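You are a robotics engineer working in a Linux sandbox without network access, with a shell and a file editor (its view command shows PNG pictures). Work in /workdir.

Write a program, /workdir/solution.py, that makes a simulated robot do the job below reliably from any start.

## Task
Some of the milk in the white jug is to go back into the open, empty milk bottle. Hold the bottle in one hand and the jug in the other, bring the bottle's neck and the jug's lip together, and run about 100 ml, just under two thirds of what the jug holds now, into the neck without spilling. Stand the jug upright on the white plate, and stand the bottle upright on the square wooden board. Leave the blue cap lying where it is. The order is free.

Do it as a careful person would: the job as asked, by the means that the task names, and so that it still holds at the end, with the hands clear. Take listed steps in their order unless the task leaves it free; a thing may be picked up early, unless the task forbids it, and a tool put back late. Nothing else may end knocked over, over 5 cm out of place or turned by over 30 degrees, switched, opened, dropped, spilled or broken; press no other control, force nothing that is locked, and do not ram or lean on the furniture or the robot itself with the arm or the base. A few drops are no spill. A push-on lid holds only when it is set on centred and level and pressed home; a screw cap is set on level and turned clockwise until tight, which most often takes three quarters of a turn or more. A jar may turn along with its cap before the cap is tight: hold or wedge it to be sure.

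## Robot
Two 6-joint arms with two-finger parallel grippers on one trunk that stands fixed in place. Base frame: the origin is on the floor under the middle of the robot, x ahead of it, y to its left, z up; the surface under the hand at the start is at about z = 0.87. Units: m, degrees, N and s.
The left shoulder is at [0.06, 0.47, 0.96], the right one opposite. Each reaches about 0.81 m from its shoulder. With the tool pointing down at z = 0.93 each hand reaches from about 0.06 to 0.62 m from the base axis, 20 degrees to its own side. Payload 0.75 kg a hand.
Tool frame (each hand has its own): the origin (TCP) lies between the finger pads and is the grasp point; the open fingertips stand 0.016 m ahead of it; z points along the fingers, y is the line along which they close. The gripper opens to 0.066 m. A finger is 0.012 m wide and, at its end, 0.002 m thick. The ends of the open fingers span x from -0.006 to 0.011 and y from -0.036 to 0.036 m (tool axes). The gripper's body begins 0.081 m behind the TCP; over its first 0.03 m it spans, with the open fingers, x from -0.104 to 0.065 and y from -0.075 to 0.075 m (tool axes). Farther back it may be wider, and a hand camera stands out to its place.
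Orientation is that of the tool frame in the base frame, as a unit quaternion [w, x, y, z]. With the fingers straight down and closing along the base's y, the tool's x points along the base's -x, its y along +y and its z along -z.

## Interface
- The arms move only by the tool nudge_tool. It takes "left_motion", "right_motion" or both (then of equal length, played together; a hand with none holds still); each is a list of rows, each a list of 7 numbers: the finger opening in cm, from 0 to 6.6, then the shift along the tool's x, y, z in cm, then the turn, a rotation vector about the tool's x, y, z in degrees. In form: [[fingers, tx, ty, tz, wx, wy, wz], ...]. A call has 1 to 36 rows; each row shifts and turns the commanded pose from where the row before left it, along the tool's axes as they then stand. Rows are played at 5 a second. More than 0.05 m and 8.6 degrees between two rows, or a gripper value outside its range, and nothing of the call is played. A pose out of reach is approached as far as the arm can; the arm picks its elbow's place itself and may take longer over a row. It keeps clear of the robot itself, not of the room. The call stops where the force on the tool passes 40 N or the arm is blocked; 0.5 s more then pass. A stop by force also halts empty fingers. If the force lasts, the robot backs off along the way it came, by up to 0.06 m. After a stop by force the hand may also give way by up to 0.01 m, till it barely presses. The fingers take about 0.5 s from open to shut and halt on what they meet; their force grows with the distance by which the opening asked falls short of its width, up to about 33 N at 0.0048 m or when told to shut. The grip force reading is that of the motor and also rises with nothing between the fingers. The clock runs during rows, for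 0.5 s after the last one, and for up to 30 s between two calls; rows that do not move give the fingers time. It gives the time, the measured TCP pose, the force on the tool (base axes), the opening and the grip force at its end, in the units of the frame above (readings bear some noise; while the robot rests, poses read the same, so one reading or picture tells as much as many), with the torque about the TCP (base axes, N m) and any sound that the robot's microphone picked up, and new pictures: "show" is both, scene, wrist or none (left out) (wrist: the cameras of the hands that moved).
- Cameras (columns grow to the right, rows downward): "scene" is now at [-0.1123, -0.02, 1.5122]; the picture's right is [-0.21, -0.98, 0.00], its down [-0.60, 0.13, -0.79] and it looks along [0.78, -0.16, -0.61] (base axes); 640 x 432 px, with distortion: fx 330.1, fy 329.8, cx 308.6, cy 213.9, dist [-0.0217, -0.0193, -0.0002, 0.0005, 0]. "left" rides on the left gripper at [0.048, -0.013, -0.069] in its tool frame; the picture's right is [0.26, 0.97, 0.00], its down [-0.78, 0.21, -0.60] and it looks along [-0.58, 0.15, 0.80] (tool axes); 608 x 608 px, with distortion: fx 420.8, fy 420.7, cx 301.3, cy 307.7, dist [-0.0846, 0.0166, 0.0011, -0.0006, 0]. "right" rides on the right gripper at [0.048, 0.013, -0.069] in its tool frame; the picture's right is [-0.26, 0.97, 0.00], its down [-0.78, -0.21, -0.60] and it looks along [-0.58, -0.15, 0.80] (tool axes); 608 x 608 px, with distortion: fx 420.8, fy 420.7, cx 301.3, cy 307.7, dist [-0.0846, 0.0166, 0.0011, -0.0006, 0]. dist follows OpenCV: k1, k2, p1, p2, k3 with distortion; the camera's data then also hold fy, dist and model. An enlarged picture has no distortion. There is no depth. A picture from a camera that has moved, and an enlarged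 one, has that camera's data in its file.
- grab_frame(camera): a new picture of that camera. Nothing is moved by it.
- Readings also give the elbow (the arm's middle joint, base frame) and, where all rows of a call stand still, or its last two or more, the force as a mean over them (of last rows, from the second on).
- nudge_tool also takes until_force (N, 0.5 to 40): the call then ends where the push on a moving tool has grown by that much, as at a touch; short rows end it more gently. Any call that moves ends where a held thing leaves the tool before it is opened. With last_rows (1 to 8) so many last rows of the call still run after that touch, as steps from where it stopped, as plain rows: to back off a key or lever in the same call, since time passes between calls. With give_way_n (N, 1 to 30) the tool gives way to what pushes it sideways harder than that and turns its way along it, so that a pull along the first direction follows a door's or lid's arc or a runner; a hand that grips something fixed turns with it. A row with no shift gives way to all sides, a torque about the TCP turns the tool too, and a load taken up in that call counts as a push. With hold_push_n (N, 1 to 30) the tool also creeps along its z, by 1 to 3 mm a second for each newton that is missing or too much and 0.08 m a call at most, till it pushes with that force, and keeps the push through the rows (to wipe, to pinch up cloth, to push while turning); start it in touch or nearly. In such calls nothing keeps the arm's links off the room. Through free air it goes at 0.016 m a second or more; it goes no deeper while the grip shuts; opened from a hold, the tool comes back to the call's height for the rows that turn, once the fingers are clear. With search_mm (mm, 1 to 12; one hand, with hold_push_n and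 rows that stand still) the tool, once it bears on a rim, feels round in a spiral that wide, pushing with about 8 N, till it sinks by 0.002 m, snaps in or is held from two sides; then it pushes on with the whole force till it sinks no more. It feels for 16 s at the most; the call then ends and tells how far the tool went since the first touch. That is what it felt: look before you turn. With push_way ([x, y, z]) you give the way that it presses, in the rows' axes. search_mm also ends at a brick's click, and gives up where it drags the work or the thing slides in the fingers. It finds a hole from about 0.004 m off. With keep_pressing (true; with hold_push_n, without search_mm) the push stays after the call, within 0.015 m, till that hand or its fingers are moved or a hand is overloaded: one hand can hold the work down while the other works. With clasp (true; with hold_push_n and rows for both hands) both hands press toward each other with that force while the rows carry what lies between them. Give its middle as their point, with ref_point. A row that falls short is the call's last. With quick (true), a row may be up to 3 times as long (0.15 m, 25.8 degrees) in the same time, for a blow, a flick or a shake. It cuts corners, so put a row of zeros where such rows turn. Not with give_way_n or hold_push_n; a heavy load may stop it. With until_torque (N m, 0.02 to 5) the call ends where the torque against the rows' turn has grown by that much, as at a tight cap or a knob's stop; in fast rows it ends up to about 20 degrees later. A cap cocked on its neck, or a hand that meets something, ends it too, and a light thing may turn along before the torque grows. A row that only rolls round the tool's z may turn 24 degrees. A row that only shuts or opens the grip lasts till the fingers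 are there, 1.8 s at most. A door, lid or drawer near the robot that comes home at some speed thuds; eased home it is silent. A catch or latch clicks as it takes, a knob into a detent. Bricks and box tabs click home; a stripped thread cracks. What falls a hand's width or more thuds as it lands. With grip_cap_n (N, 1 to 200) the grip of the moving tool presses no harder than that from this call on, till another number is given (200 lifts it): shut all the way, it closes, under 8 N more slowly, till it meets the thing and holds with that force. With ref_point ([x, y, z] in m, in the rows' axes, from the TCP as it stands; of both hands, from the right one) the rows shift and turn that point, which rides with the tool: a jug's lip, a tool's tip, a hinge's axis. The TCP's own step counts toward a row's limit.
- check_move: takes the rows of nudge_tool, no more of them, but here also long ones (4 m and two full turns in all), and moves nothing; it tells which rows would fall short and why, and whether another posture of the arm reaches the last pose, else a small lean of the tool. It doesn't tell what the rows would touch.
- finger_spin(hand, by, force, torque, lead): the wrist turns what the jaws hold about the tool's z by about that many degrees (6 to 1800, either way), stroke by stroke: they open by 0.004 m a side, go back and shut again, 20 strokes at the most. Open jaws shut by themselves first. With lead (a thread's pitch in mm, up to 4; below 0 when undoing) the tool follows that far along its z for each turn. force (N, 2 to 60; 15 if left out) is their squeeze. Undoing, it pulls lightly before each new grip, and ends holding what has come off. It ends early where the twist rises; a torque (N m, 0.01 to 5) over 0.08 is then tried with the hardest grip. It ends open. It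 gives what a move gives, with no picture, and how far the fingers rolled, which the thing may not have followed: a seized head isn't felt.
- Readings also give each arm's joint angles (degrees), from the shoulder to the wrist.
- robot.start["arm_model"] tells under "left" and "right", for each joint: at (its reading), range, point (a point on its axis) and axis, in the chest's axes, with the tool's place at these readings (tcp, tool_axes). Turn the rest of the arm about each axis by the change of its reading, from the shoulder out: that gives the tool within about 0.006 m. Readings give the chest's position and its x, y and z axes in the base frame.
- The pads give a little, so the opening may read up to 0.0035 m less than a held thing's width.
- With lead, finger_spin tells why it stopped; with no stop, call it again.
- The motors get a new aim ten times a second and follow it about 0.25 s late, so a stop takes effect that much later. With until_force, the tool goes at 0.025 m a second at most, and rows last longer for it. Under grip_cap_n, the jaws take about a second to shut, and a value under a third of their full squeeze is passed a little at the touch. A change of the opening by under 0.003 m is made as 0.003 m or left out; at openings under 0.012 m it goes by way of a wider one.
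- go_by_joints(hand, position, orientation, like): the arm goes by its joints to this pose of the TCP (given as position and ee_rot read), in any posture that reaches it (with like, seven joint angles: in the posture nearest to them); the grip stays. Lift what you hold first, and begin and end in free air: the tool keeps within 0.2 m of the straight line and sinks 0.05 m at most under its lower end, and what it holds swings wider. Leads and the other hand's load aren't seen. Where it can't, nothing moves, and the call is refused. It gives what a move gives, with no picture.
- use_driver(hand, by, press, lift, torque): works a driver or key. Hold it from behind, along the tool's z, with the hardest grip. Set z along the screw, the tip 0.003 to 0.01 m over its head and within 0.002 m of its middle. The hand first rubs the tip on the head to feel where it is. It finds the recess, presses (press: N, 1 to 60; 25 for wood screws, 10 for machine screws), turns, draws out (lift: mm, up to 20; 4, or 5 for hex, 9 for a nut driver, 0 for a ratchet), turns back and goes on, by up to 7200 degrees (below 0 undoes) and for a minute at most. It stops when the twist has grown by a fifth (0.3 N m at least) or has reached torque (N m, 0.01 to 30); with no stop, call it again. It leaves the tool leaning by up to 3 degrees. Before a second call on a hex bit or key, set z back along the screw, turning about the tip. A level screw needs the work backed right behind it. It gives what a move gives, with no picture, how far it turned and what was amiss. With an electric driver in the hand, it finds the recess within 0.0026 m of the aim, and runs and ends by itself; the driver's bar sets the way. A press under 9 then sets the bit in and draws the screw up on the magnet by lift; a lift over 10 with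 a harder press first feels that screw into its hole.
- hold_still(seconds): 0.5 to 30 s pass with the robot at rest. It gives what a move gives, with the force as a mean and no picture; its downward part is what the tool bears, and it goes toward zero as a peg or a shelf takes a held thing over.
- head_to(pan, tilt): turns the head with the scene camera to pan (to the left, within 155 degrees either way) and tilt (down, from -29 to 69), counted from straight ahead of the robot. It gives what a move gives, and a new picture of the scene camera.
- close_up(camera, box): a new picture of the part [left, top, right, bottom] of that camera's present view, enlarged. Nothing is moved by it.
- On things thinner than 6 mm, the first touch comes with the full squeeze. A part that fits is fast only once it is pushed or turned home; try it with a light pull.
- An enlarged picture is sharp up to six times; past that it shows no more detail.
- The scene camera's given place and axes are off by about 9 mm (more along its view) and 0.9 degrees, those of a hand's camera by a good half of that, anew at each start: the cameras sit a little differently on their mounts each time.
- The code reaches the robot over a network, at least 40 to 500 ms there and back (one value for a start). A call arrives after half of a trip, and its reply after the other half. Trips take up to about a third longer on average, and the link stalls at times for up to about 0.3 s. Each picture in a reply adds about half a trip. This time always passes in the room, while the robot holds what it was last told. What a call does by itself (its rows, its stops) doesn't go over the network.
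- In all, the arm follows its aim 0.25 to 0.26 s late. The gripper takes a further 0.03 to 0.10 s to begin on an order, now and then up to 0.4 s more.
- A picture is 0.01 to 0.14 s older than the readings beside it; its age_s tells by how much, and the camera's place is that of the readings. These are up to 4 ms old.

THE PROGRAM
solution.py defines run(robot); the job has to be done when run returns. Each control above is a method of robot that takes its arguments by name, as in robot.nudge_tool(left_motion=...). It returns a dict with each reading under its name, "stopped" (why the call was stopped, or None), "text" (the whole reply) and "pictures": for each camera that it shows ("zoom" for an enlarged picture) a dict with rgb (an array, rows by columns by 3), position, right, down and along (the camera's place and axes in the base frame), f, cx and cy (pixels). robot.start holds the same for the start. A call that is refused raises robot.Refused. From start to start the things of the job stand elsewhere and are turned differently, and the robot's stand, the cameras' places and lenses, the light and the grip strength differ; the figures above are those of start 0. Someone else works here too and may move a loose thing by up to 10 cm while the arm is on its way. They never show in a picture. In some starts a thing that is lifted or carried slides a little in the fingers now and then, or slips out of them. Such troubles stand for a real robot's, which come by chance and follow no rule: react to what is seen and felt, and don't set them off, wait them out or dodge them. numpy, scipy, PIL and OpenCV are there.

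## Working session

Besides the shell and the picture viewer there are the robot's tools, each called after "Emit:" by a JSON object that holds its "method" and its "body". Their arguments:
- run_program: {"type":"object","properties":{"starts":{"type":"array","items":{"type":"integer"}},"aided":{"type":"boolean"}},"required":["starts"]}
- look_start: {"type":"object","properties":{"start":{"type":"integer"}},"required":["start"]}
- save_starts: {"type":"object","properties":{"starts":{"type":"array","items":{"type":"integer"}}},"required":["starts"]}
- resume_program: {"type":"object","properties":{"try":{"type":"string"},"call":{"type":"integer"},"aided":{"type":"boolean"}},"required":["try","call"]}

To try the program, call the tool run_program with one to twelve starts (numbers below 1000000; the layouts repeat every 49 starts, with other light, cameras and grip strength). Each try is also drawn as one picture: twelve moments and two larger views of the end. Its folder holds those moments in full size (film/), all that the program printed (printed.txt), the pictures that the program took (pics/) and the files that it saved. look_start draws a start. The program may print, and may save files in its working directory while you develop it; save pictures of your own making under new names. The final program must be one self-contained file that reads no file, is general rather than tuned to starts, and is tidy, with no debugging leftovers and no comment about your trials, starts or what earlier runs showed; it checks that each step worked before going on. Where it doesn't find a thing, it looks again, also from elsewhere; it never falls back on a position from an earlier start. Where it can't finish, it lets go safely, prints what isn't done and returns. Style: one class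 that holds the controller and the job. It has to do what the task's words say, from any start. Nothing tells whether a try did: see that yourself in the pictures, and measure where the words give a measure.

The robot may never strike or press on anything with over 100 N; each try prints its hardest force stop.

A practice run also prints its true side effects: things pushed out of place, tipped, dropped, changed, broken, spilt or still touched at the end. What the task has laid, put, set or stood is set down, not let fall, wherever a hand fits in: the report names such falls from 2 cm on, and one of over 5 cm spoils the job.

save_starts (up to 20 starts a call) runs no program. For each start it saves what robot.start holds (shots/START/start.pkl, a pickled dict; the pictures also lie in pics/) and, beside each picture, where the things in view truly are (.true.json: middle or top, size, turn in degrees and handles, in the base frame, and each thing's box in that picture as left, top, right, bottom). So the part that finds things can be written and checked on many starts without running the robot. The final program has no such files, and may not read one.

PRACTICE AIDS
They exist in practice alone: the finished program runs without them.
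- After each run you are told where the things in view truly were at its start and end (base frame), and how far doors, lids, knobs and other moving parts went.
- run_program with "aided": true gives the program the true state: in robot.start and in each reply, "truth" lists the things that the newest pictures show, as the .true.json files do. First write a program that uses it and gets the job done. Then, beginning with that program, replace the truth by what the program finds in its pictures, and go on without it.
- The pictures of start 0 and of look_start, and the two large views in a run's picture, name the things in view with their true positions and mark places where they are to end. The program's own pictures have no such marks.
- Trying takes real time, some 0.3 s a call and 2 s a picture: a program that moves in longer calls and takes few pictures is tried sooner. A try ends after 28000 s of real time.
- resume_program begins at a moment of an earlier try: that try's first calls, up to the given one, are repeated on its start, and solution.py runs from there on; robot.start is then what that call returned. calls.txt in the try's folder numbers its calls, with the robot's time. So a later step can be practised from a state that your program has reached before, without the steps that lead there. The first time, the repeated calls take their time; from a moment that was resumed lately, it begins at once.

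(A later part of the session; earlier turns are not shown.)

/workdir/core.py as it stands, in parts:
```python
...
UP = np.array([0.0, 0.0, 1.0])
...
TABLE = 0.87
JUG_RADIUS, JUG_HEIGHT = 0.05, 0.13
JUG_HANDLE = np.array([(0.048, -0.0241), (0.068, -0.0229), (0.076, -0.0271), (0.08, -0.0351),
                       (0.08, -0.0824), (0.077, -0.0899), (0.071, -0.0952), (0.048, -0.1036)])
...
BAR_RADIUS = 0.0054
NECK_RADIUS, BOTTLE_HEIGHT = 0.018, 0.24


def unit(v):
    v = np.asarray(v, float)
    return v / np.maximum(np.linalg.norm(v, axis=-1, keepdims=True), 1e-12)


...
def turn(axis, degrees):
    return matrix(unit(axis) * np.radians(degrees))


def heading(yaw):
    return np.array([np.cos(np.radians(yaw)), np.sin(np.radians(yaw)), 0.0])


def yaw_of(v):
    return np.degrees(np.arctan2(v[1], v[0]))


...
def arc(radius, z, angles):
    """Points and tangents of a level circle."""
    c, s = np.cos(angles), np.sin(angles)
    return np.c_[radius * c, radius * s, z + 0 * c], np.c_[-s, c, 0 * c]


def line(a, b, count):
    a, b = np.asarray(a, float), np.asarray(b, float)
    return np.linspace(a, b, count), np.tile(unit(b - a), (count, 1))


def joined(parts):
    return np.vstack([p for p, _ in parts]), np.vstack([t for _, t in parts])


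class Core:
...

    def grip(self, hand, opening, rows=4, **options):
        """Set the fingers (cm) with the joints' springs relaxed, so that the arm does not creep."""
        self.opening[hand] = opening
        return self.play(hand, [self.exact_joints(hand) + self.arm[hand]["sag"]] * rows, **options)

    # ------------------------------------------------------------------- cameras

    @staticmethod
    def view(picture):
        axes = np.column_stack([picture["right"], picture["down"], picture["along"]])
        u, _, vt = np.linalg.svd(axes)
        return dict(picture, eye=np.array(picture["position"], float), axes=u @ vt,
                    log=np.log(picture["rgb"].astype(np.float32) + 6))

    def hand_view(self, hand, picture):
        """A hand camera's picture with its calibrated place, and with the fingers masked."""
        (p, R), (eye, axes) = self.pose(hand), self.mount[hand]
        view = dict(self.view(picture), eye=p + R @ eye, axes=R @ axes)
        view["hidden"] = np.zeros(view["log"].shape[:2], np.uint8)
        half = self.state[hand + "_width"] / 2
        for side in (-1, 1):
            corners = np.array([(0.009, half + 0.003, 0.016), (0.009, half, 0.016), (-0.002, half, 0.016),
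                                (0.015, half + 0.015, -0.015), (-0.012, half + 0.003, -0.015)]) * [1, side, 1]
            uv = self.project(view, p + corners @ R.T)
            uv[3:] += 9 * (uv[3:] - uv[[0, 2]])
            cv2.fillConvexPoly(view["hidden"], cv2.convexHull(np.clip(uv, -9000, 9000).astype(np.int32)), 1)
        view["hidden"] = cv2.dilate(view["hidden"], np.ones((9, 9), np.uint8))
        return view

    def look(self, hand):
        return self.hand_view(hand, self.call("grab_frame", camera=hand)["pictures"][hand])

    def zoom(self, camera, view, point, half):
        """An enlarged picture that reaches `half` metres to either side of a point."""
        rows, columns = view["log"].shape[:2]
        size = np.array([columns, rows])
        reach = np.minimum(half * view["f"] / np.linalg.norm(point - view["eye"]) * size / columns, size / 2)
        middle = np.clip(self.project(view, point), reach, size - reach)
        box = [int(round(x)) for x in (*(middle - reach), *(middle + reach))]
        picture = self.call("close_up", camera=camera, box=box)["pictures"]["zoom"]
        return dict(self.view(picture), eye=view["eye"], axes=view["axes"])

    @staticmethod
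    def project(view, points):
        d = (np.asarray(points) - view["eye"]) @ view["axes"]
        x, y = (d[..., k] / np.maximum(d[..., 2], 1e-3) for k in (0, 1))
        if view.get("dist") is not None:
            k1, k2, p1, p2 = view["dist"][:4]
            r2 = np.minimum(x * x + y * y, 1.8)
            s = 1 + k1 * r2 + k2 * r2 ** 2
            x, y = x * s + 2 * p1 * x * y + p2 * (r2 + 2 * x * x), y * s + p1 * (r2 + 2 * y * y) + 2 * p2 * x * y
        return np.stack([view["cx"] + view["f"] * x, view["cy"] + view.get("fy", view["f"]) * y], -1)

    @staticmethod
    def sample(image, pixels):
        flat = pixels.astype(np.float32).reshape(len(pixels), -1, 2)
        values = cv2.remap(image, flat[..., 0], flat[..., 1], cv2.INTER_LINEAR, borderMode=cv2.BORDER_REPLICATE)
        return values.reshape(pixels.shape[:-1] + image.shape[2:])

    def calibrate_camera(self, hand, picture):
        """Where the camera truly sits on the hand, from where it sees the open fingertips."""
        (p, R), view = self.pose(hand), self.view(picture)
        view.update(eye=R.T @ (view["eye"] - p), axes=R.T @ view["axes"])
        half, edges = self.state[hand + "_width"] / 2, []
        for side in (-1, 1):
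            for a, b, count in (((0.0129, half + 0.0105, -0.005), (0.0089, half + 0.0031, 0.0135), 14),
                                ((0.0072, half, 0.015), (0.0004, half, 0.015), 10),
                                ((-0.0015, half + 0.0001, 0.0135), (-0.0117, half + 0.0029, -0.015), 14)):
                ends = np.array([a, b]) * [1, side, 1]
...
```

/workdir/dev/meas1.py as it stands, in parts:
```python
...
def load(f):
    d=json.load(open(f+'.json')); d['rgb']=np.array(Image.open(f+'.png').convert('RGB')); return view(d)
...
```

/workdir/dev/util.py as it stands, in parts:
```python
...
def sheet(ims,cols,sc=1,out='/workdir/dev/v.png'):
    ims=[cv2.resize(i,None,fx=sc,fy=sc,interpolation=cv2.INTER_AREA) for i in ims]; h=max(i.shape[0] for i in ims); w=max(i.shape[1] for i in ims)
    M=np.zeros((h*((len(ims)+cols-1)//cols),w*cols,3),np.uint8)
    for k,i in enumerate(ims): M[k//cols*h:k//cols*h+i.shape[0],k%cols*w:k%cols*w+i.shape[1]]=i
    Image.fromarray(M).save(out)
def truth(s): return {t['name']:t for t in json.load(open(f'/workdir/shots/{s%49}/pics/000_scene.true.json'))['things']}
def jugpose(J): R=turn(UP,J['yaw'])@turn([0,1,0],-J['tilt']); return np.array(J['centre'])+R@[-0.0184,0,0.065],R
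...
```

View /workdir/dev/v.png

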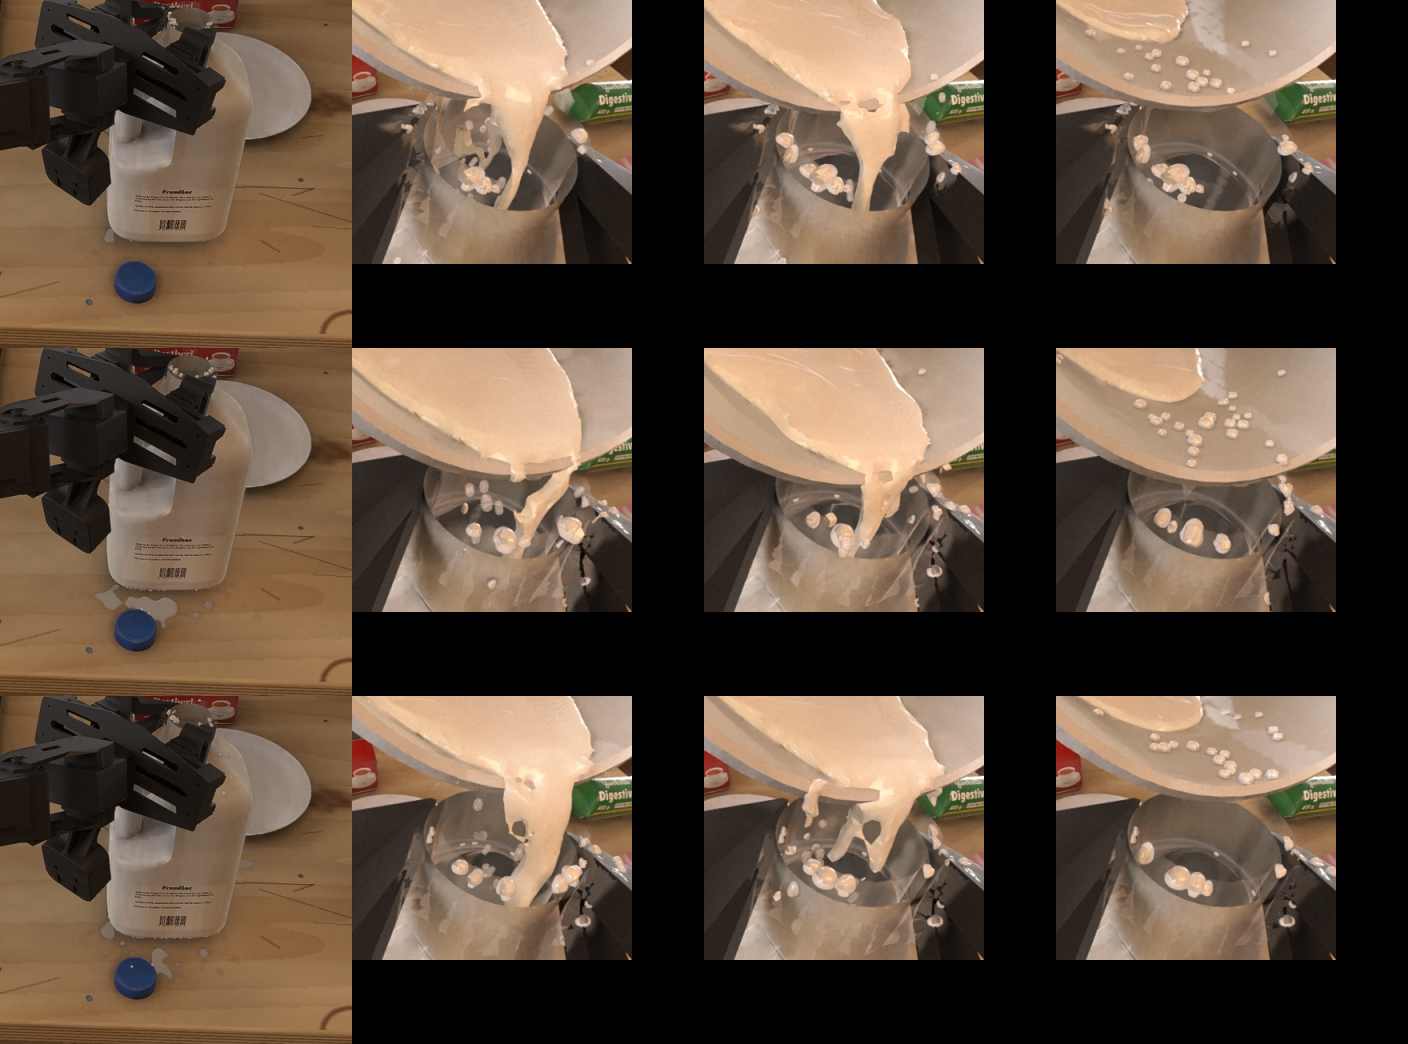

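```bash
cd /workdir; cat > dev/t7.py <<'E'
from util import *
S=np.array([0.06,-0.47,0]); L=np.array([0.06,0.47,0])
im=np.full((900,1500,3),255,np.uint8)
def px(p): return int(750-p[1]*1000),int(1000-p[0]*1000)
print('s jug(x,y) dist az handle | bottle d(jug) dL | plate dR | board dL | cap d | cloth d')
for s in range(49):
    T=truth(s); jp,Rj=jugpose(T['plastic water jug']); b=np.array(T['milk bottle']['centre']); f=lambda n:np.array(T[n]['centre']) if n in T else np.full(3,np.nan); h=lambda v:np.hypot(v[0],v[1])
    print('%2d %.2f %5.2f d%.2f az%3.0f h%4.0f | %.2f %5.2f dj%.2f dL%.2f | %.2f %5.2f dR%.2f dj%.2f | %.2f %.2f db%.2f | cap %.2f cloth %.2f'%(s,jp[0],jp[1],h(jp-S),yaw_of(jp-S),T['plastic water jug']['yaw'],b[0],b[1],h(b-jp),h(b-L),*f('side plate')[:2],h(f('side plate')-S),h(f('side plate')-jp),*f('veneered panel')[:2],h(f('veneered panel')-b),h(f('lid')-jp),h(f('dish cloth')-jp)))
E
python dev/t7.py; cat dev/cfg2.py | head -40; python -c "
import pickle,numpy as np
s=pickle.load(open('shots/3/start.pkl','rb')); print(s['arm_model']['right'])"
```

```text
s jug(x,y) dist az handle | bottle d(jug) dL | plate dR | board dL | cap d | cloth d
 0 0.34 -0.29 d0.34 az 33 h  56 | 0.48 -0.00 dj0.32 dL0.64 | 0.58 -0.23 dR0.57 dj0.24 | 0.47 0.25 db0.25 | cap nan cloth 0.19
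 1 0.35 -0.11 d0.46 az 51 h-123 | 0.59  0.10 dj0.33 dL0.65 | 0.60 -0.12 dR0.65 dj0.26 | 0.38 0.33 db0.31 | cap nan cloth 0.36
 2 0.47 -0.28 d0.45 az 25 h 103 | 0.41  0.06 dj0.34 dL0.54 | 0.66 -0.12 dR0.69 dj0.25 | 0.46 0.34 db0.29 | cap nan cloth 0.29
 3 0.45 -0.27 d0.44 az 27 h  78 | 0.55  0.10 dj0.38 dL0.61 | 0.67 -0.12 dR0.71 dj0.27 | 0.53 0.29 db0.19 | cap nan cloth 0.25
 4 0.39 -0.32 d0.37 az 24 h  35 | 0.51 -0.08 dj0.26 dL0.71 | 0.67 -0.30 dR0.64 dj0.28 | 0.54 0.18 db0.27 | cap nan cloth 0.25
 5 0.49 -0.14 d0.54 az 37 h-107 | 0.42  0.02 dj0.17 dL0.58 | 0.67 -0.20 dR0.67 dj0.19 | 0.39 0.21 db0.20 | cap nan cloth 0.48
 6 0.36 -0.28 d0.35 az 32 h 175 | 0.33 -0.04 dj0.25 dL0.57 | 0.61 -0.31 dR0.57 dj0.25 | 0.37 0.18 db0.22 | cap 0.12 cloth 0.39
 7 0.40 -0.31 d0.38 az 25 h  71 | 0.53 -0.09 dj0.25 dL0.73 | 0.62 -0.30 dR0.59 dj0.22 | 0.43 0.12 db0.23 | cap 0.16 cloth 0.36
 8 0.37 -0.21 d0.40 az 39 h -99 | 0.49 -0.04 dj0.21 dL0.67 | 0.67 -0.12 dR0.70 dj0.31 | 0.46 0.31 db0.35 | cap nan cloth 0.31
 9 0.41 -0.35 d0.37 az 19 h 116 | 0.52 -0.15 dj0.22 dL0.77 | 0.73 -0.30 dR0.69 dj0.33 | 0.43 0.12 db0.28 | cap nan cloth 0.22
10 0.36 -0.23 d0.39 az 38 h 106 | 0.41  0.07 dj0.31 dL0.53 | 0.62 -0.10 dR0.67 dj0.29 | 0.42 0.32 db0.25 | cap nan cloth 0.34
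11 0.37 -0.20 d0.41 az 41 h  74 | 0.53 -0.07 dj0.21 dL0.72 | 0.61 -0.28 dR0.58 dj0.26 | 0.42 0.19 db0.28 | cap nan cloth 0.32
12 0.36 -0.40 d0.31 az 13 h  -3 | 0.53 -0.12 dj0.33 dL0.75 | 0.58 -0.32 dR0.55 dj0.24 | 0.40 0.08 db0.24 | cap nan cloth 0.17
13 0.32 -0.32 d0.30 az 30 h  50 | 0.52 -0.01 dj0.37 dL0.66 | 0.60 -0.24 dR0.59 dj0.29 | 0.41 0.30 db0.33 | cap nan cloth 0.25
14 0.35 -0.26 d0.36 az 36 h  -3 | 0.47 -0.01 dj0.28 dL0.63 | 0.61 -0.19 dR0.61 dj0.26 | 0.39 0.22 db0.24 | cap nan cloth 0.21
15 0.44 -0.29 d0.41 az 25 h 106 | 0.39  0.04 dj0.34 dL0.54 | 0.62 -0.15 dR0.64 dj0.23 | 0.36 0.30 db0.26 | cap nan cloth 0.28
16 0.39 -0.23 d0.41 az 36 h -42 | 0.45 -0.03 dj0.21 dL0.63 | 0.68 -0.15 dR0.70 dj0.30 | 0.38 0.24 db0.28 | cap nan cloth 0.29
17 0.43 -0.15 d0.49 az 40 h -98 | 0.44  0.00 dj0.16 dL0.60 | 0.61 -0.14 dR0.64 dj0.18 | 0.42 0.21 db0.21 | cap 0.11 cloth 0.52
18 0.47 -0.31 d0.44 az 22 h 148 | 0.38  0.05 dj0.37 dL0.53 | 0.67 -0.17 dR0.68 dj0.25 | 0.47 0.23 db0.20 | cap nan cloth 0.26
19 0.36 -0.17 d0.43 az 45 h -13 | 0.47  0.11 dj0.30 dL0.55 | 0.66 -0.13 dR0.69 dj0.30 | 0.47 0.34 db0.23 | cap nan cloth 0.36
20 0.46 -0.30 d0.44 az 23 h-162 | 0.51 -0.01 dj0.29 dL0.66 | 0.66 -0.22 dR0.65 dj0.22 | 0.49 0.22 db0.23 | cap nan cloth 0.27
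21 0.41 -0.14 d0.48 az 44 h  85 | 0.33  0.14 dj0.29 dL0.43 | 0.60 -0.09 dR0.66 dj0.20 | 0.39 0.41 db0.28 | cap nan cloth 0.38
22 0.42 -0.25 d0.42 az 31 h -71 | 0.38 -0.07 dj0.18 dL0.63 | 0.62 -0.19 dR0.62 dj0.21 | 0.42 0.27 db0.35 | cap 0.13 cloth 0.42
23 0.42 -0.30 d0.40 az 26 h 174 | 0.34 -0.04 dj0.27 dL0.58 | 0.62 -0.20 dR0.62 dj0.22 | 0.36 0.21 db0.25 | cap 0.16 cloth 0.37
24 0.32 -0.19 d0.38 az 47 h  16 | 0.44  0.03 dj0.25 dL0.58 | 0.57 -0.20 dR0.58 dj0.25 | 0.35 0.22 db0.21 | cap nan cloth 0.38
25 0.33 -0.27 d0.34 az 36 h  -8 | 0.43 -0.07 dj0.22 dL0.66 | 0.62 -0.21 dR0.62 dj0.29 | 0.48 0.15 db0.23 | cap nan cloth 0.25
26 0.46 -0.22 d0.47 az 32 h 142 | 0.49  0.09 dj0.30 dL0.58 | 0.66 -0.10 dR0.71 dj0.23 | 0.55 0.26 db0.18 | cap nan cloth 0.30
27 0.35 -0.22 d0.38 az 41 h  11 | 0.54 -0.06 dj0.25 dL0.72 | 0.64 -0.28 dR0.61 dj0.30 | 0.45 0.14 db0.22 | cap nan cloth 0.35
28 0.43 -0.22 d0.44 az 35 h 135 | 0.44 -0.03 dj0.18 dL0.63 | 0.66 -0.06 dR0.73 dj0.28 | 0.40 0.27 db0.31 | cap nan cloth 0.25
29 0.36 -0.26 d0.36 az 35 h -86 | 0.45 -0.10 dj0.18 dL0.69 | 0.62 -0.21 dR0.62 dj0.27 | 0.40 0.27 db0.38 | cap nan cloth 0.21
30 0.45 -0.31 d0.42 az 22 h -88 | 0.53  0.07 dj0.39 dL0.61 | 0.66 -0.17 dR0.67 dj0.25 | 0.52 0.24 db0.17 | cap nan cloth 0.21
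31 0.43 -0.18 d0.47 az 38 h  30 | 0.56  0.15 dj0.36 dL0.60 | 0.66 -0.05 dR0.74 dj0.26 | 0.39 0.46 db0.35 | cap nan cloth 0.29
32 0.38 -0.25 d0.39 az 35 h -27 | 0.52  0.04 dj0.32 dL0.63 | 0.61 -0.20 dR0.61 dj0.23 | 0.36 0.23 db0.25 | cap nan cloth 0.32
33 0.40 -0.23 d0.41 az 35 h -28 | 0.41 -0.04 dj0.19 dL0.62 | 0.62 -0.12 dR0.66 dj0.25 | 0.49 0.25 db0.30 | cap nan cloth 0.19
34 0.37 -0.20 d0.41 az 41 h -60 | 0.49  0.05 dj0.28 dL0.60 | 0.62 -0.16 dR0.64 dj0.25 | 0.40 0.25 db0.22 | cap nan cloth 0.27
35 0.40 -0.18 d0.45 az 40 h -76 | 0.45  0.07 dj0.25 dL0.56 | 0.62 -0.08 dR0.68 dj0.24 | 0.40 0.33 db0.27 | cap nan cloth 0.34
36 0.33 -0.21 d0.37 az 44 h  75 | 0.47  0.03 dj0.28 dL0.60 | 0.58 -0.16 dR0.61 dj0.26 | 0.47 0.26 db0.22 | cap nan cloth 0.31
37 0.47 -0.15 d0.52 az 38 h 114 | 0.43  0.03 dj0.18 dL0.57 | 0.66 -0.07 dR0.72 dj0.20 | 0.47 0.29 db0.26 | cap 0.32 cloth 0.24
38 0.43 -0.16 d0.48 az 40 h 122 | 0.47  0.20 dj0.36 dL0.49 | 0.64 -0.17 dR0.66 dj0.21 | 0.41 0.44 db0.25 | cap nan cloth 0.31
39 0.46 -0.23 d0.47 az 30 h-157 | 0.54  0.08 dj0.33 dL0.62 | 0.66 -0.14 dR0.68 dj0.22 | 0.44 0.31 db0.24 | cap nan cloth 0.34
40 0.43 -0.19 d0.47 az 37 h 148 | 0.41  0.12 dj0.31 dL0.49 | 0.64 -0.12 dR0.68 dj0.22 | 0.41 0.35 db0.23 | cap nan cloth 0.38
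41 0.38 -0.31 d0.36 az 27 h  45 | 0.50 -0.08 dj0.26 dL0.70 | 0.64 -0.28 dR0.61 dj0.26 | 0.38 0.13 db0.25 | cap nan cloth 0.26
42 0.39 -0.25 d0.40 az 33 h 126 | 0.54 -0.01 dj0.28 dL0.68 | 0.61 -0.25 dR0.59 dj0.22 | 0.41 0.18 db0.23 | cap nan cloth 0.32
43 0.40 -0.20 d0.43 az 38 h  66 | 0.49 -0.01 dj0.22 dL0.64 | 0.63 -0.22 dR0.62 dj0.23 | 0.46 0.19 db0.19 | cap nan cloth 0.32
44 0.42 -0.30 d0.40 az 25 h  43 | 0.50 -0.00 dj0.31 dL0.65 | 0.70 -0.11 dR0.74 dj0.34 | 0.55 0.22 db0.23 | cap nan cloth 0.22
45 0.42 -0.14 d0.49 az 43 h -54 | 0.52  0.15 dj0.30 dL0.56 | 0.69 -0.09 dR0.74 dj0.27 | 0.53 0.37 db0.22 | cap nan cloth 0.39
46 0.37 -0.23 d0.39 az 38 h -85 | 0.52  0.01 dj0.29 dL0.65 | 0.62 -0.21 dR0.62 dj0.26 | 0.46 0.29 db0.28 | cap nan cloth 0.24
47 0.44 -0.01 d0.59 az 50 h 119 | 0.51  0.18 dj0.20 dL0.53 | 0.62 -0.02 dR0.72 dj0.18 | 0.41 0.38 db0.22 | cap nan cloth 0.51
48 0.45 -0.25 d0.44 az 29 h  11 | 0.59  0.09 dj0.37 dL0.65 | 0.72 -0.18 dR0.72 dj0.28 | 0.46 0.30 db0.25 | cap nan cloth 0.27
from util import *
import itertools
np.set_printoptions(precision=0,suppress=True,linewidth=200)
c=Core(None,pickle.load(open('shots/0/start.pkl','rb')))
EYE=np.array([-0.1123,-0.02,1.5122])
def boxes(h):
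    s=1 if h=='right' else -1
    return [((-.03,-.075,-.115),(.03,.075,-.081)),((-.104,-.025,-.125),(-.02,.025,-.07)),((-.035,-.04,-.23),(.035,.04,-.11)),((.035,s*.013-.013,-.095),(.066,s*.013+.013,-.069)),((-.022,-.045,-.081),(.022,.045,-.04)),((-.012,-.03,-.04),(.015,.03,-.0))]
def sdf(P,h,p,R):
    Q=(P-p)@R; return np.min([np.linalg.norm(np.maximum(0,np.maximum(np.array(a)-Q,Q-np.array(b))),axis=-1) for a,b in boxes(h)],0)
def pts(h,p,R):
    return np.vstack([np.array(list(itertools.product(*[np.linspace(a[i],b[i],4) for i in range(3)]))) for a,b in boxes(h)])@R.T+p
a=np.linspace(0,2*np.pi,24,endpoint=False)
def jp_(neck,m,t,ah,ab):
    R=turn(heading(m+90),t)@turn(UP,m+180); return neck+UP*ab+heading(m)*ah-R@np.array([-0.0485,0,0]),R
if __name__=='__main__':
  res=[]
  for nx,ny,m,phi,lo in itertools.product((0.34,0.38,0.42),(-0.12,-0.06,0),(165,175,185,195),(20,30),(20,)):
    neck=np.array([nx,ny,1.14]); G=tool(90,phi); g=np.array([0.08,0,-0.05])
    az=yaw_of(neck-[0.06,0.47,0]); Rl=tool(az+lo,15,180); pl=neck-UP*0.008-Rl[:,2]*0.006
    ql,e=c.inverse('left',pl,Rl,[-az,0,110,-60,30,-110]); ok=e<1e-3
    q=np.array([20,0,90,60,40,-90.]); Q=[]
    for t,ah,ab in ((40,-0.03,0.05),(55,-0.02,0.03),(68,0.004,0.015),(83,0.004,0.01)):
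        jp,Rj=jp_(neck,m,t,ah,ab); p,R=jp+Rj@g,Rj@G
        q,e=c.inverse('right',p,R,q); Q.append(q); ok&=e<1e-3
    Q=np.array(Q)
    if not ok: continue
    J_=np.vstack([np.c_[0.05*np.cos(a),0.05*np.sin(a),0*a+z] for z in (0,-0.04,-0.08,-0.13)])@Rj.T+jp
    c1=sdf(pts('right',p,R),'left',pl,Rl).min(); c2=sdf(J_[J_[:,2]>1.165],'left',pl,Rl).min()
    T=np.vstack([J_[:24],neck+0.018*np.c_[np.cos(a),np.sin(a),0*a]]); S=T[:,None]+np.linspace(0.01,0.4,50)[None,:,None]*unit(EYE-T)[:,None]
    D=np.minimum(sdf(S,'right',p,R),sdf(S,'left',pl,Rl)).min(1); vr=(D[:24]>0.002).mean(); vn=(D[24:]>0.002).mean()
    res.append((nx,ny,m,phi,c1,c2,vr,vn,np.abs(Q[:,4]).min(),Q[:,2].min(),ql[2],Q[2],Q[3]-Q[2]))
  res=[r for r in res if r[4]>0.025 and r[5]>0.012 and r[8]>14 and r[9]>35 and r[10]>45]
  for r in res: print('%.2f %.2f m%d phi%d clr %.3f %.3f vis %.2f %.2f q6 %.0f elbow %.0f %.0f'%r[:11],r[11],r[12])
{'at': [-0.06, -19.28, 0.0, 90.7, -0.1, 108.97, -0.21], 'range': [[-175.0, 175.0], [-104.0, 70.0], [0.0, 0.0], [2.0, 178.0], [-175.0, 175.0], [-105.0, 126.0], [-175.0, 175.0]], 'point': [[0.06, -0.47, -0.048], [0.06, -0.47, 0.0], [0.06, -0.47, 0.0], [0.0171, -0.47, 0.3028], [0.2067, -0.4702, 0.3666], [0.3015, -0.4702, 0.3984], [0.3008, -0.4704, 0.2937]], 'axis': [[0.0, 0.0, 1.0], [0.001, 1.0, 0.0], [0.0, 0.0, 0.0], [0.001, 1.0, 0.0], [0.9479, -0.001, 0.3186], [0.0016, 1.0, -0.0017], [-0.0068, -0.0017, -1.0]], 'slides': [False, False, False, False, False, False, False], 'tcp': [0.3002, -0.4706, 0.1987], 'tool_axes': [[-1.0, -0.0012, 0.006], [-0.0012, 1.0, -0.0017], [-0.006, -0.0017, -1.0]]}
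```

```bash
cd /workdir; cat > dev/t8.py <<'E'
from util import *
c=Core.__new__(Core); ims=[]
for s in map(int,sys.argv[1:]):
    st=pickle.load(open(f'shots/{s}/start.pkl','rb')); v=Core.view(st['pictures']['scene'])
    X,Y=np.meshgrid(np.linspace(0.3,0.7,40),np.linspace(-0.35,0.35,70)); g=np.stack([X,Y,0*X+TABLE],-1)
    wood=np.median(c.sample(v['log'],c.project(v,g)).reshape(-1,3),0); d=v['log']-wood
    w=cv2.GaussianBlur(d[...,2]-d[...,0],(0,0),0.7); 
    x,y=c.project(v,np.array([0.5,0,0.93])).astype(int); sl=np.s_[max(y-110,0):y+110,max(x-200,0):x+200]
    ims+=[np.clip(v['rgb'][sl]*(150/np.exp(wood[1])),0,255).astype(np.uint8),cv2.cvtColor(np.clip(100+w[sl]*200,0,255).astype(np.uint8),cv2.COLOR_GRAY2RGB)]
    print(s,st['head pan, tilt'],np.exp(wood).round(),end='; ')
sheet(ims,4,1.0)
E
python dev/t8.py 1 5 9 17 20 28 33 47 38 44
```

```text
1 [11.3, 34.6] [186. 149. 109.]; 5 [-2.1, 47.7] [216. 164. 115.]; 9 [-8.3, 44.5] [193. 151. 107.]; 17 [-11.5, 44.1] [192. 151. 109.]; 20 [-11.8, 33.5] [118.  86.  60.]; 28 [8.7, 32.9] [191. 147. 101.]; 33 [-6.0, 46.9] [200. 155. 107.]; 47 [8.6, 35.7] [191. 151. 105.]; 38 [10.5, 45.7] [231. 179. 124.]; 44 [-6.2, 31.4] [227. 174. 121.]; 
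```

View /workdir/dev/v.png

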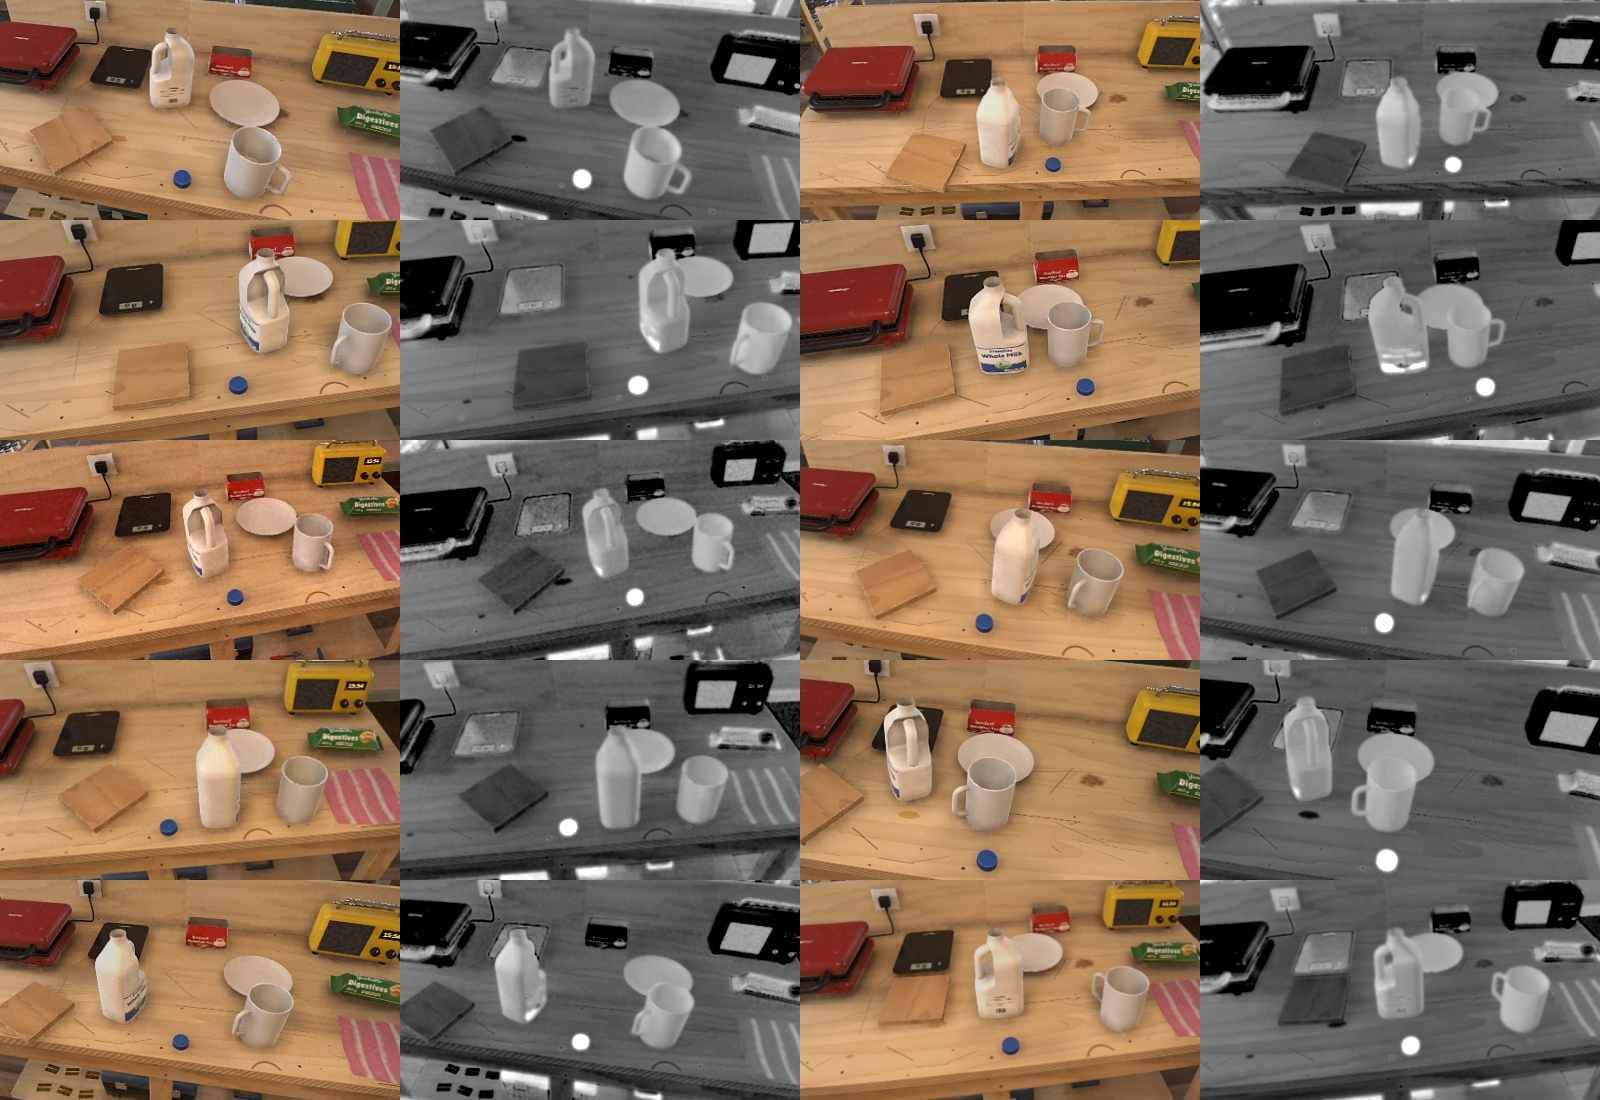

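```bash
cd /workdir; grep -n -A8 "def square" dev/meas4.py; python - <<'E'
import sys; sys.path.insert(0,'/workdir/dev')
from util import *
print(truth(3)['side plate'],truth(3)['veneered panel'],truth(3)['milk bottle'])
ims=[]
for s in (1,2,8):
    d=f'runs/009_start{s}'; fs=sorted(glob.glob(d+'/pics/*zoom.png')); print(len(fs))
    ims+=[np.array(Image.open(f).convert('RGB')) for f in fs[:4]]
sheet(ims,4,0.6)
E
```

```text
4:def square(e):
5-    t=np.linspace(-0.07,0.07,20); P=[];T=[]
6-    for k in range(4):
7-        a=hd(90*k); b=hd(90*k+90); P.append(0.08*a+t[:,None]*b); T.append(np.tile(b,(20,1)))
8-        if a@e>0.08: P.append(0.08*a+t[:,None]*b-0.018*Z); T.append(T[-1])
9-    return np.vstack(P),np.vstack(T)
10-D=[];ims=[]
11-for s in (1,2,8,10,21,29,30,36):
12-    T={t['name']:t for t in json.load(open(f'shots/{s}/pics/000_scene.true.json'))['things']}; J=T['plastic water jug']; B=T['milk bottle']; Pl=T['side plate']; Bo=T['veneered panel']
{'name': 'side plate', 'centre': [0.67, -0.116, 0.88], 'size': [0.2, 0.197, 0.02], 'yaw': 90.0, 'tilt': 0, 'foot_top_z': [0.87, 0.89], 'box': [310, 175, 379, 219]} {'name': 'veneered panel', 'centre': [0.526, 0.287, 0.879], 'size': [0.16, 0.16, 0.018], 'yaw': 107.0, 'tilt': 0, 'foot_top_z': [0.87, 0.888], 'box': [156, 205, 227, 264]} {'name': 'milk bottle', 'centre': [0.546, 0.096, 0.991], 'size': [0.118, 0.092, 0.243], 'yaw': -46.0, 'tilt': 0, 'foot_top_z': [0.87, 1.113], 'handles': [[0.576, 0.065, 1.017]], 'box': [233, 146, 291, 246]}
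6
6
6
```

View /workdir/dev/v.png

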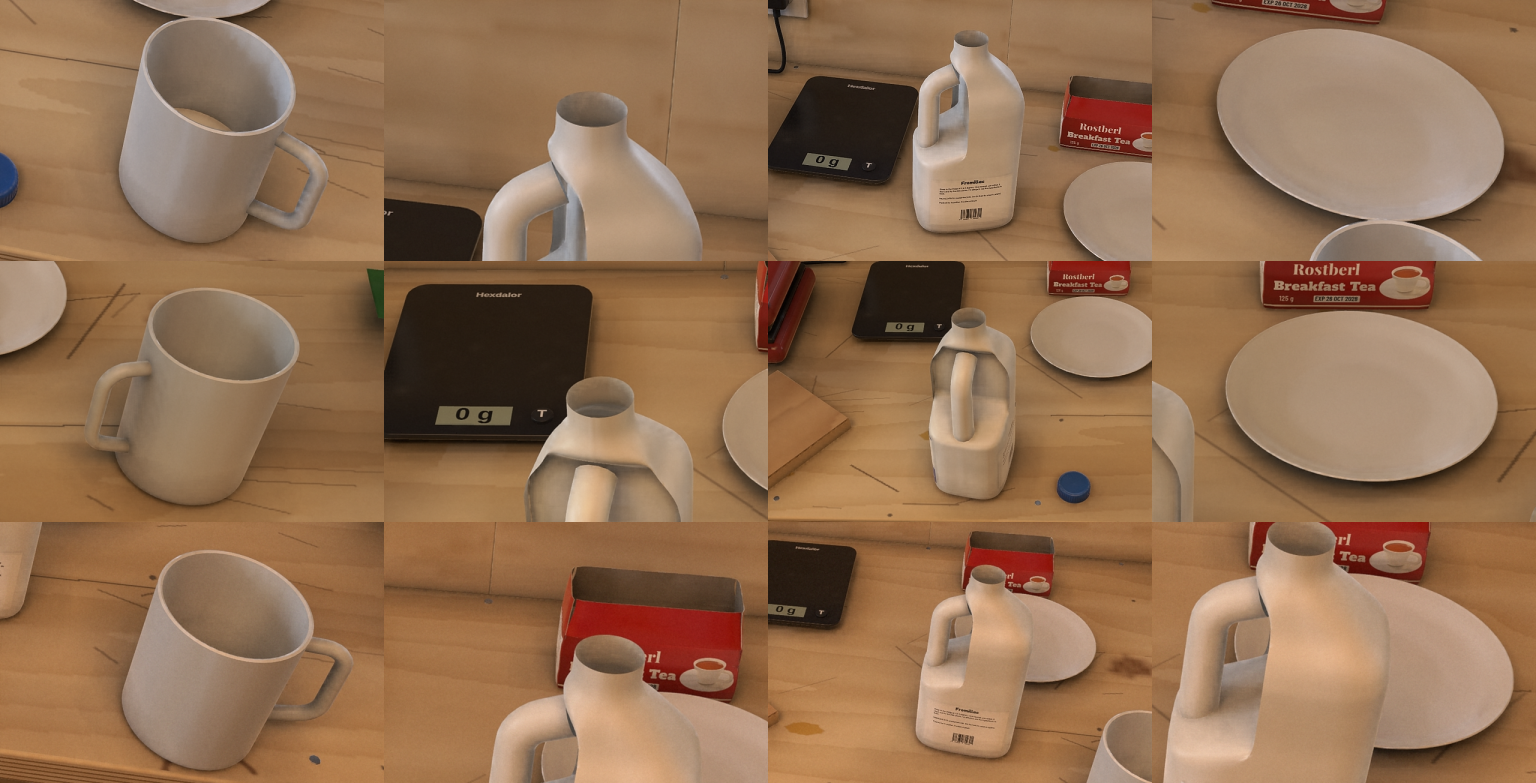

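```bash
cd /workdir; python - <<'E'
s=open('core.py').read()
s=s.replace("NECK_RADIUS, BOTTLE_HEIGHT = 0.018, 0.24\n","""NECK_RADIUS, BOTTLE_HEIGHT = 0.018, 0.24
PLATE_RADIUS, PLATE_HEIGHT, PLATE_FLOOR = 0.099, 0.019, 0.009
BOARD_SIDE, BOARD_HEIGHT = 0.16, 0.018
HEIGHT = dict(jug=JUG_HEIGHT, bottle=BOTTLE_HEIGHT, plate=PLATE_HEIGHT, board=BOARD_HEIGHT)
""")
old=s[s.index("    @staticmethod\n    def jug_outline(eye):"):s.index("    @staticmethod\n    def neck_outline")]
new='''    @staticmethod
    def body_outline(eye):
        """The edges of the jug's body as seen from `eye`; the origin is the middle of the rim."""
        toward, distance = np.arctan2(eye[1], eye[0]), np.hypot(eye[0], eye[1])
        angles, parts = np.linspace(0, 2 * np.pi, 72, endpoint=False), []
        outward = distance * np.cos(angles - toward) - JUG_RADIUS
        outer, inner = 1.5 * eye[2] + 1.2 * outward > 0, 1.5 * eye[2] - 1.2 * outward > 0
        clear = (outward > 0) | (eye[2] > 0.004)
        parts.append(arc(JUG_RADIUS, -0.0012, angles[(outer | (outward > 0)) & clear]))
        parts.append(arc(JUG_RADIUS - 0.0015, 0, angles[(outer | inner) & clear]))
        parts.append(arc(JUG_RADIUS - 0.003, -0.0012, angles[inner & (eye[2] > 0.004)]))
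        if distance > 1.1 * JUG_RADIUS:
            half = np.arccos(JUG_RADIUS / distance)
            parts.append(arc(0.0471, -0.129, toward + np.linspace(0.3 - half, half - 0.3, 30)))
            for side in (-half, half):
                out = heading(np.degrees(toward + side))
                parts.append(line(0.0499 * out - 0.007 * UP, 0.0484 * out - 0.117 * UP, 25))
        return joined(parts)

    @staticmethod
    def handle_outline(eye):
        """The edges of the jug's handle, which lies along x, as far as the body does not cover them."""
        corners, parts = np.insert(JUG_HANDLE, 1, 0, axis=1), []
        lengths = np.r_[0, np.cumsum(np.linalg.norm(np.diff(corners, axis=0), axis=1))]
        stations = np.linspace(0.008, lengths[-1] - 0.008, 24)
        behind, middle, ahead = (np.column_stack([np.interp(stations + d, lengths, c) for c in corners.T])
                                 for d in (-0.004, 0, 0.004))
        along = unit(ahead - behind)
        for side in (-1, 1):
            edge = middle + side * BAR_RADIUS * unit(np.cross(along, eye - middle))
            sight = edge + np.linspace(0, 0.2, 40)[:, None, None] * unit(eye - edge)
            covered = (np.hypot(sight[..., 0], sight[..., 1]) < JUG_RADIUS) & (np.abs(sight[..., 2] + 0.065) < 0.065)
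            seen = ~covered.any(0) & (np.abs((along * unit(eye - middle)).sum(1)) < 0.85)
            parts.append((edge[seen], along[seen]))
        return joined(parts)

    def jug_outline(self, eye):
        return joined([self.body_outline(eye), self.handle_outline(eye)])

    @staticmethod
    def plate_outline(eye):
        return arc(PLATE_RADIUS, 0, np.linspace(0, 2 * np.pi, 100, endpoint=False))

    @staticmethod
    def board_outline(eye):
        """The board's upper face, whose middle is the origin, and the lower edges that face the eye."""
        parts = []
        for yaw in range(0, 360, 90):
            middle, along = BOARD_SIDE / 2 * heading(yaw), 0.07 * heading(yaw + 90)
            for drop in (0, BOARD_HEIGHT)[:1 + int(heading(yaw) @ eye > 0.15)]:
                parts.append(line(middle - along - drop * UP, middle + along - drop * UP, 18))
        return joined(parts)

'''
s=s.replace(old,new)
s+='''
    # -------------------------------------------------------------------- finding

    def outline(self, thing):
        return dict(jug=self.body_outline, bottle=self.neck_outline, plate=self.plate_outline, board=self.board_outline)[thing]

    def colour_share(self, view, thing, places):
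        """How much of the thing, were it at each of these places, would have its colour."""
        bench = np.stack(np.meshgrid(np.linspace(0.3, 0.7, 30), np.linspace(-0.35, 0.35, 50), [TABLE]), -1)[:, :, 0]
        wood = np.median(self.sample(view["log"], self.project(view, bench)), axis=(0, 1))
        shade = cv2.GaussianBlur(view["log"], (0, 0), 1) - wood
        pale, light = shade[..., 2] - shade[..., 0], shade[..., 1]
        if thing == "board":
            match = np.clip(-pale / 0.08, 0, 1) * (pale > -0.45) * (np.abs(light) < 0.6)
        else:
            match = np.clip(pale / 0.1 - 0.8, 0, 1) * (light > -0.8)
        rings = dict(jug=[(0.04, 0), (0.035, -0.05), (0.035, -0.11)],
                     bottle=[(0.01, -0.01), (0.03, -0.06), (0.038, -0.12), (0.038, -0.21)],
                     plate=[(0.085, 0), (0.06, 0), (0.03, 0)], board=[(0.07, 0), (0.04, 0)])[thing]
        body = joined([arc(radius, z, np.arange(10) * np.pi / 5) for radius, z in rings])[0]
        return self.sample(match.astype(np.float32), self.project(view, places[:, None] + body)).mean(1)

    def edge_share(self, view, P, T, blur):
        """How well each of these outlines (rows of points and tangents) lies on the picture's edges."""
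        smooth = cv2.GaussianBlur(view["log"], (0, 0), 0.7 * blur)
        gy, gx = (blur * np.gradient(smooth, axis=k) for k in (0, 1))
        tensor = cv2.GaussianBlur(np.dstack([(gx * gx).sum(2), (gx * gy).sum(2), (gy * gy).sum(2)]), (0, 0), 0.5 * blur)
        uv = self.project(view, P)
        tx, ty = np.moveaxis(unit(self.project(view, P + 1e-4 * T) - uv), -1, 0)
        xx, xy, yy = np.moveaxis(self.sample(tensor, uv), -1, 0)
        along = np.maximum(xx * tx * tx + 2 * xy * tx * ty + yy * ty * ty, 0)
        strength = np.maximum(np.sqrt(np.maximum(xx + yy - along, 0)) - 2 * np.sqrt(along), 0)
        seen = ((uv > 2) & (uv < np.array(view["log"].shape[1::-1]) - 3)).all(-1)
        if "hidden" in view:
            seen &= self.sample(view["hidden"], uv) == 0
        return (seen * strength / (strength + 0.02)).mean(1)

    def candidates(self, view, thing):
        """The likeliest poses of a thing that stands on the bench, the best first."""
        grid = np.meshgrid(np.arange(0.24, 0.8, 0.004), np.arange(-0.56, 0.6, 0.004), [TABLE + HEIGHT[thing]])
        places = np.stack(grid, -1).reshape(-1, 3)
        share = np.concatenate([self.colour_share(view, thing, part) for part in np.array_split(places, 2)])
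        keep = np.argsort(-share)[:2500]
        places, share = places[keep], share[keep]
        toward = view["eye"] - places
        if thing == "board":
            turns, eye = [np.full(len(places), yaw) for yaw in range(0, 90, 6)], UP
        else:
            turns, eye = [yaw_of(toward.T)], np.array([np.hypot(*toward[:, :2].T).mean(), 0, toward[0, 2]])
        P, T = (part[::2] for part in self.outline(thing)(eye))
        blur = max(1.0, 0.0025 * view["f"] / np.linalg.norm(toward[0]))
        scores = []
        for yaws in turns:
            spin = np.array([turn(UP, yaw) for yaw in yaws]).transpose(0, 2, 1)
            scores.append(share ** 2 * self.edge_share(view, places[:, None] + P @ spin, T @ spin, blur))
        best, scores, found = np.argmax(scores, 0), np.max(scores, 0), []
        for _ in range(3):
            k = scores.argmax()
            found.append((places[k], turn(UP, turns[best[k]][k]), scores[k]))
            scores[np.linalg.norm(places - places[k], axis=1) < 0.025] = 0
        return found
'''
open('core.py','w').write(s)
E
cat > dev/t9.py <<'E'
from util import *
c=Core.__new__(Core); N=dict(jug='plastic water jug',bottle='milk bottle',plate='side plate',board='veneered panel'); res={k:[] for k in N}
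for s in range(49):
    st=pickle.load(open(f'shots/{s}/start.pkl','rb')); v=Core.view(st['pictures']['scene']); T=truth(s)
    for k,n in N.items():
        t0=time.time(); F=c.candidates(v,k); tp=jugpose(T[n])[0] if k=='jug' else np.array(T[n]['centre'])
        e=[np.linalg.norm((p-tp)[:2]) for p,_,_ in F]; res[k].append((e[0],F[0][2],F[1][2],time.time()-t0))
        if e[0]>0.035 or F[0][2]<1.25*F[1][2]: print(s,k,np.round(e,3),np.round([f[2] for f in F],2))
for k,r in res.items(): r=np.array(r); print(k,'err',np.percentile(r[:,0],[50,90,100]),'score',np.percentile(r[:,1],[0,10,50]),'second',np.percentile(r[:,2],[50,100]),'t',r[:,3].mean())
E
python dev/t9.py
```

```text
14 board [0.03  0.023 0.05 ] [0.53 0.44 0.34]
23 bottle [0.014 0.585 0.491] [0.35 0.34 0.31]
25 plate [0.035 0.057 0.037] [0.68 0.35 0.31]
32 bottle [0.007 0.537 0.571] [0.29 0.24 0.16]
34 board [0.006 0.662 0.032] [0.58 0.5  0.36]
37 jug [0.025 0.196 0.193] [0.33 0.27 0.24]
37 bottle [0.019 0.02  0.54 ] [0.35 0.29 0.23]
41 plate [0.039 0.015 0.188] [0.87 0.38 0.35]
47 jug [0.037 0.284 0.253] [0.7  0.45 0.44]
47 plate [0.046 0.05  0.07 ] [0.76 0.33 0.28]
47 board [0.044 0.035 0.604] [0.68 0.41 0.38]
jug err [0.012  0.0249 0.0368] score [0.335  0.6847 0.7626] second [0.313 0.454] t 0.1602241360411352
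bottle err [0.0135 0.0289 0.0333] score [0.2689 0.3353 0.4521] second [0.2543 0.3443] t 0.14623113067782656
plate err [0.0151 0.0333 0.0458] score [0.5182 0.6053 0.8514] second [0.3387 0.4262] t 0.1180688848300856
board err [0.014  0.0297 0.0443] score [0.4869 0.5358 0.6286] second [0.4205 0.5333] t 0.792077113171013
```

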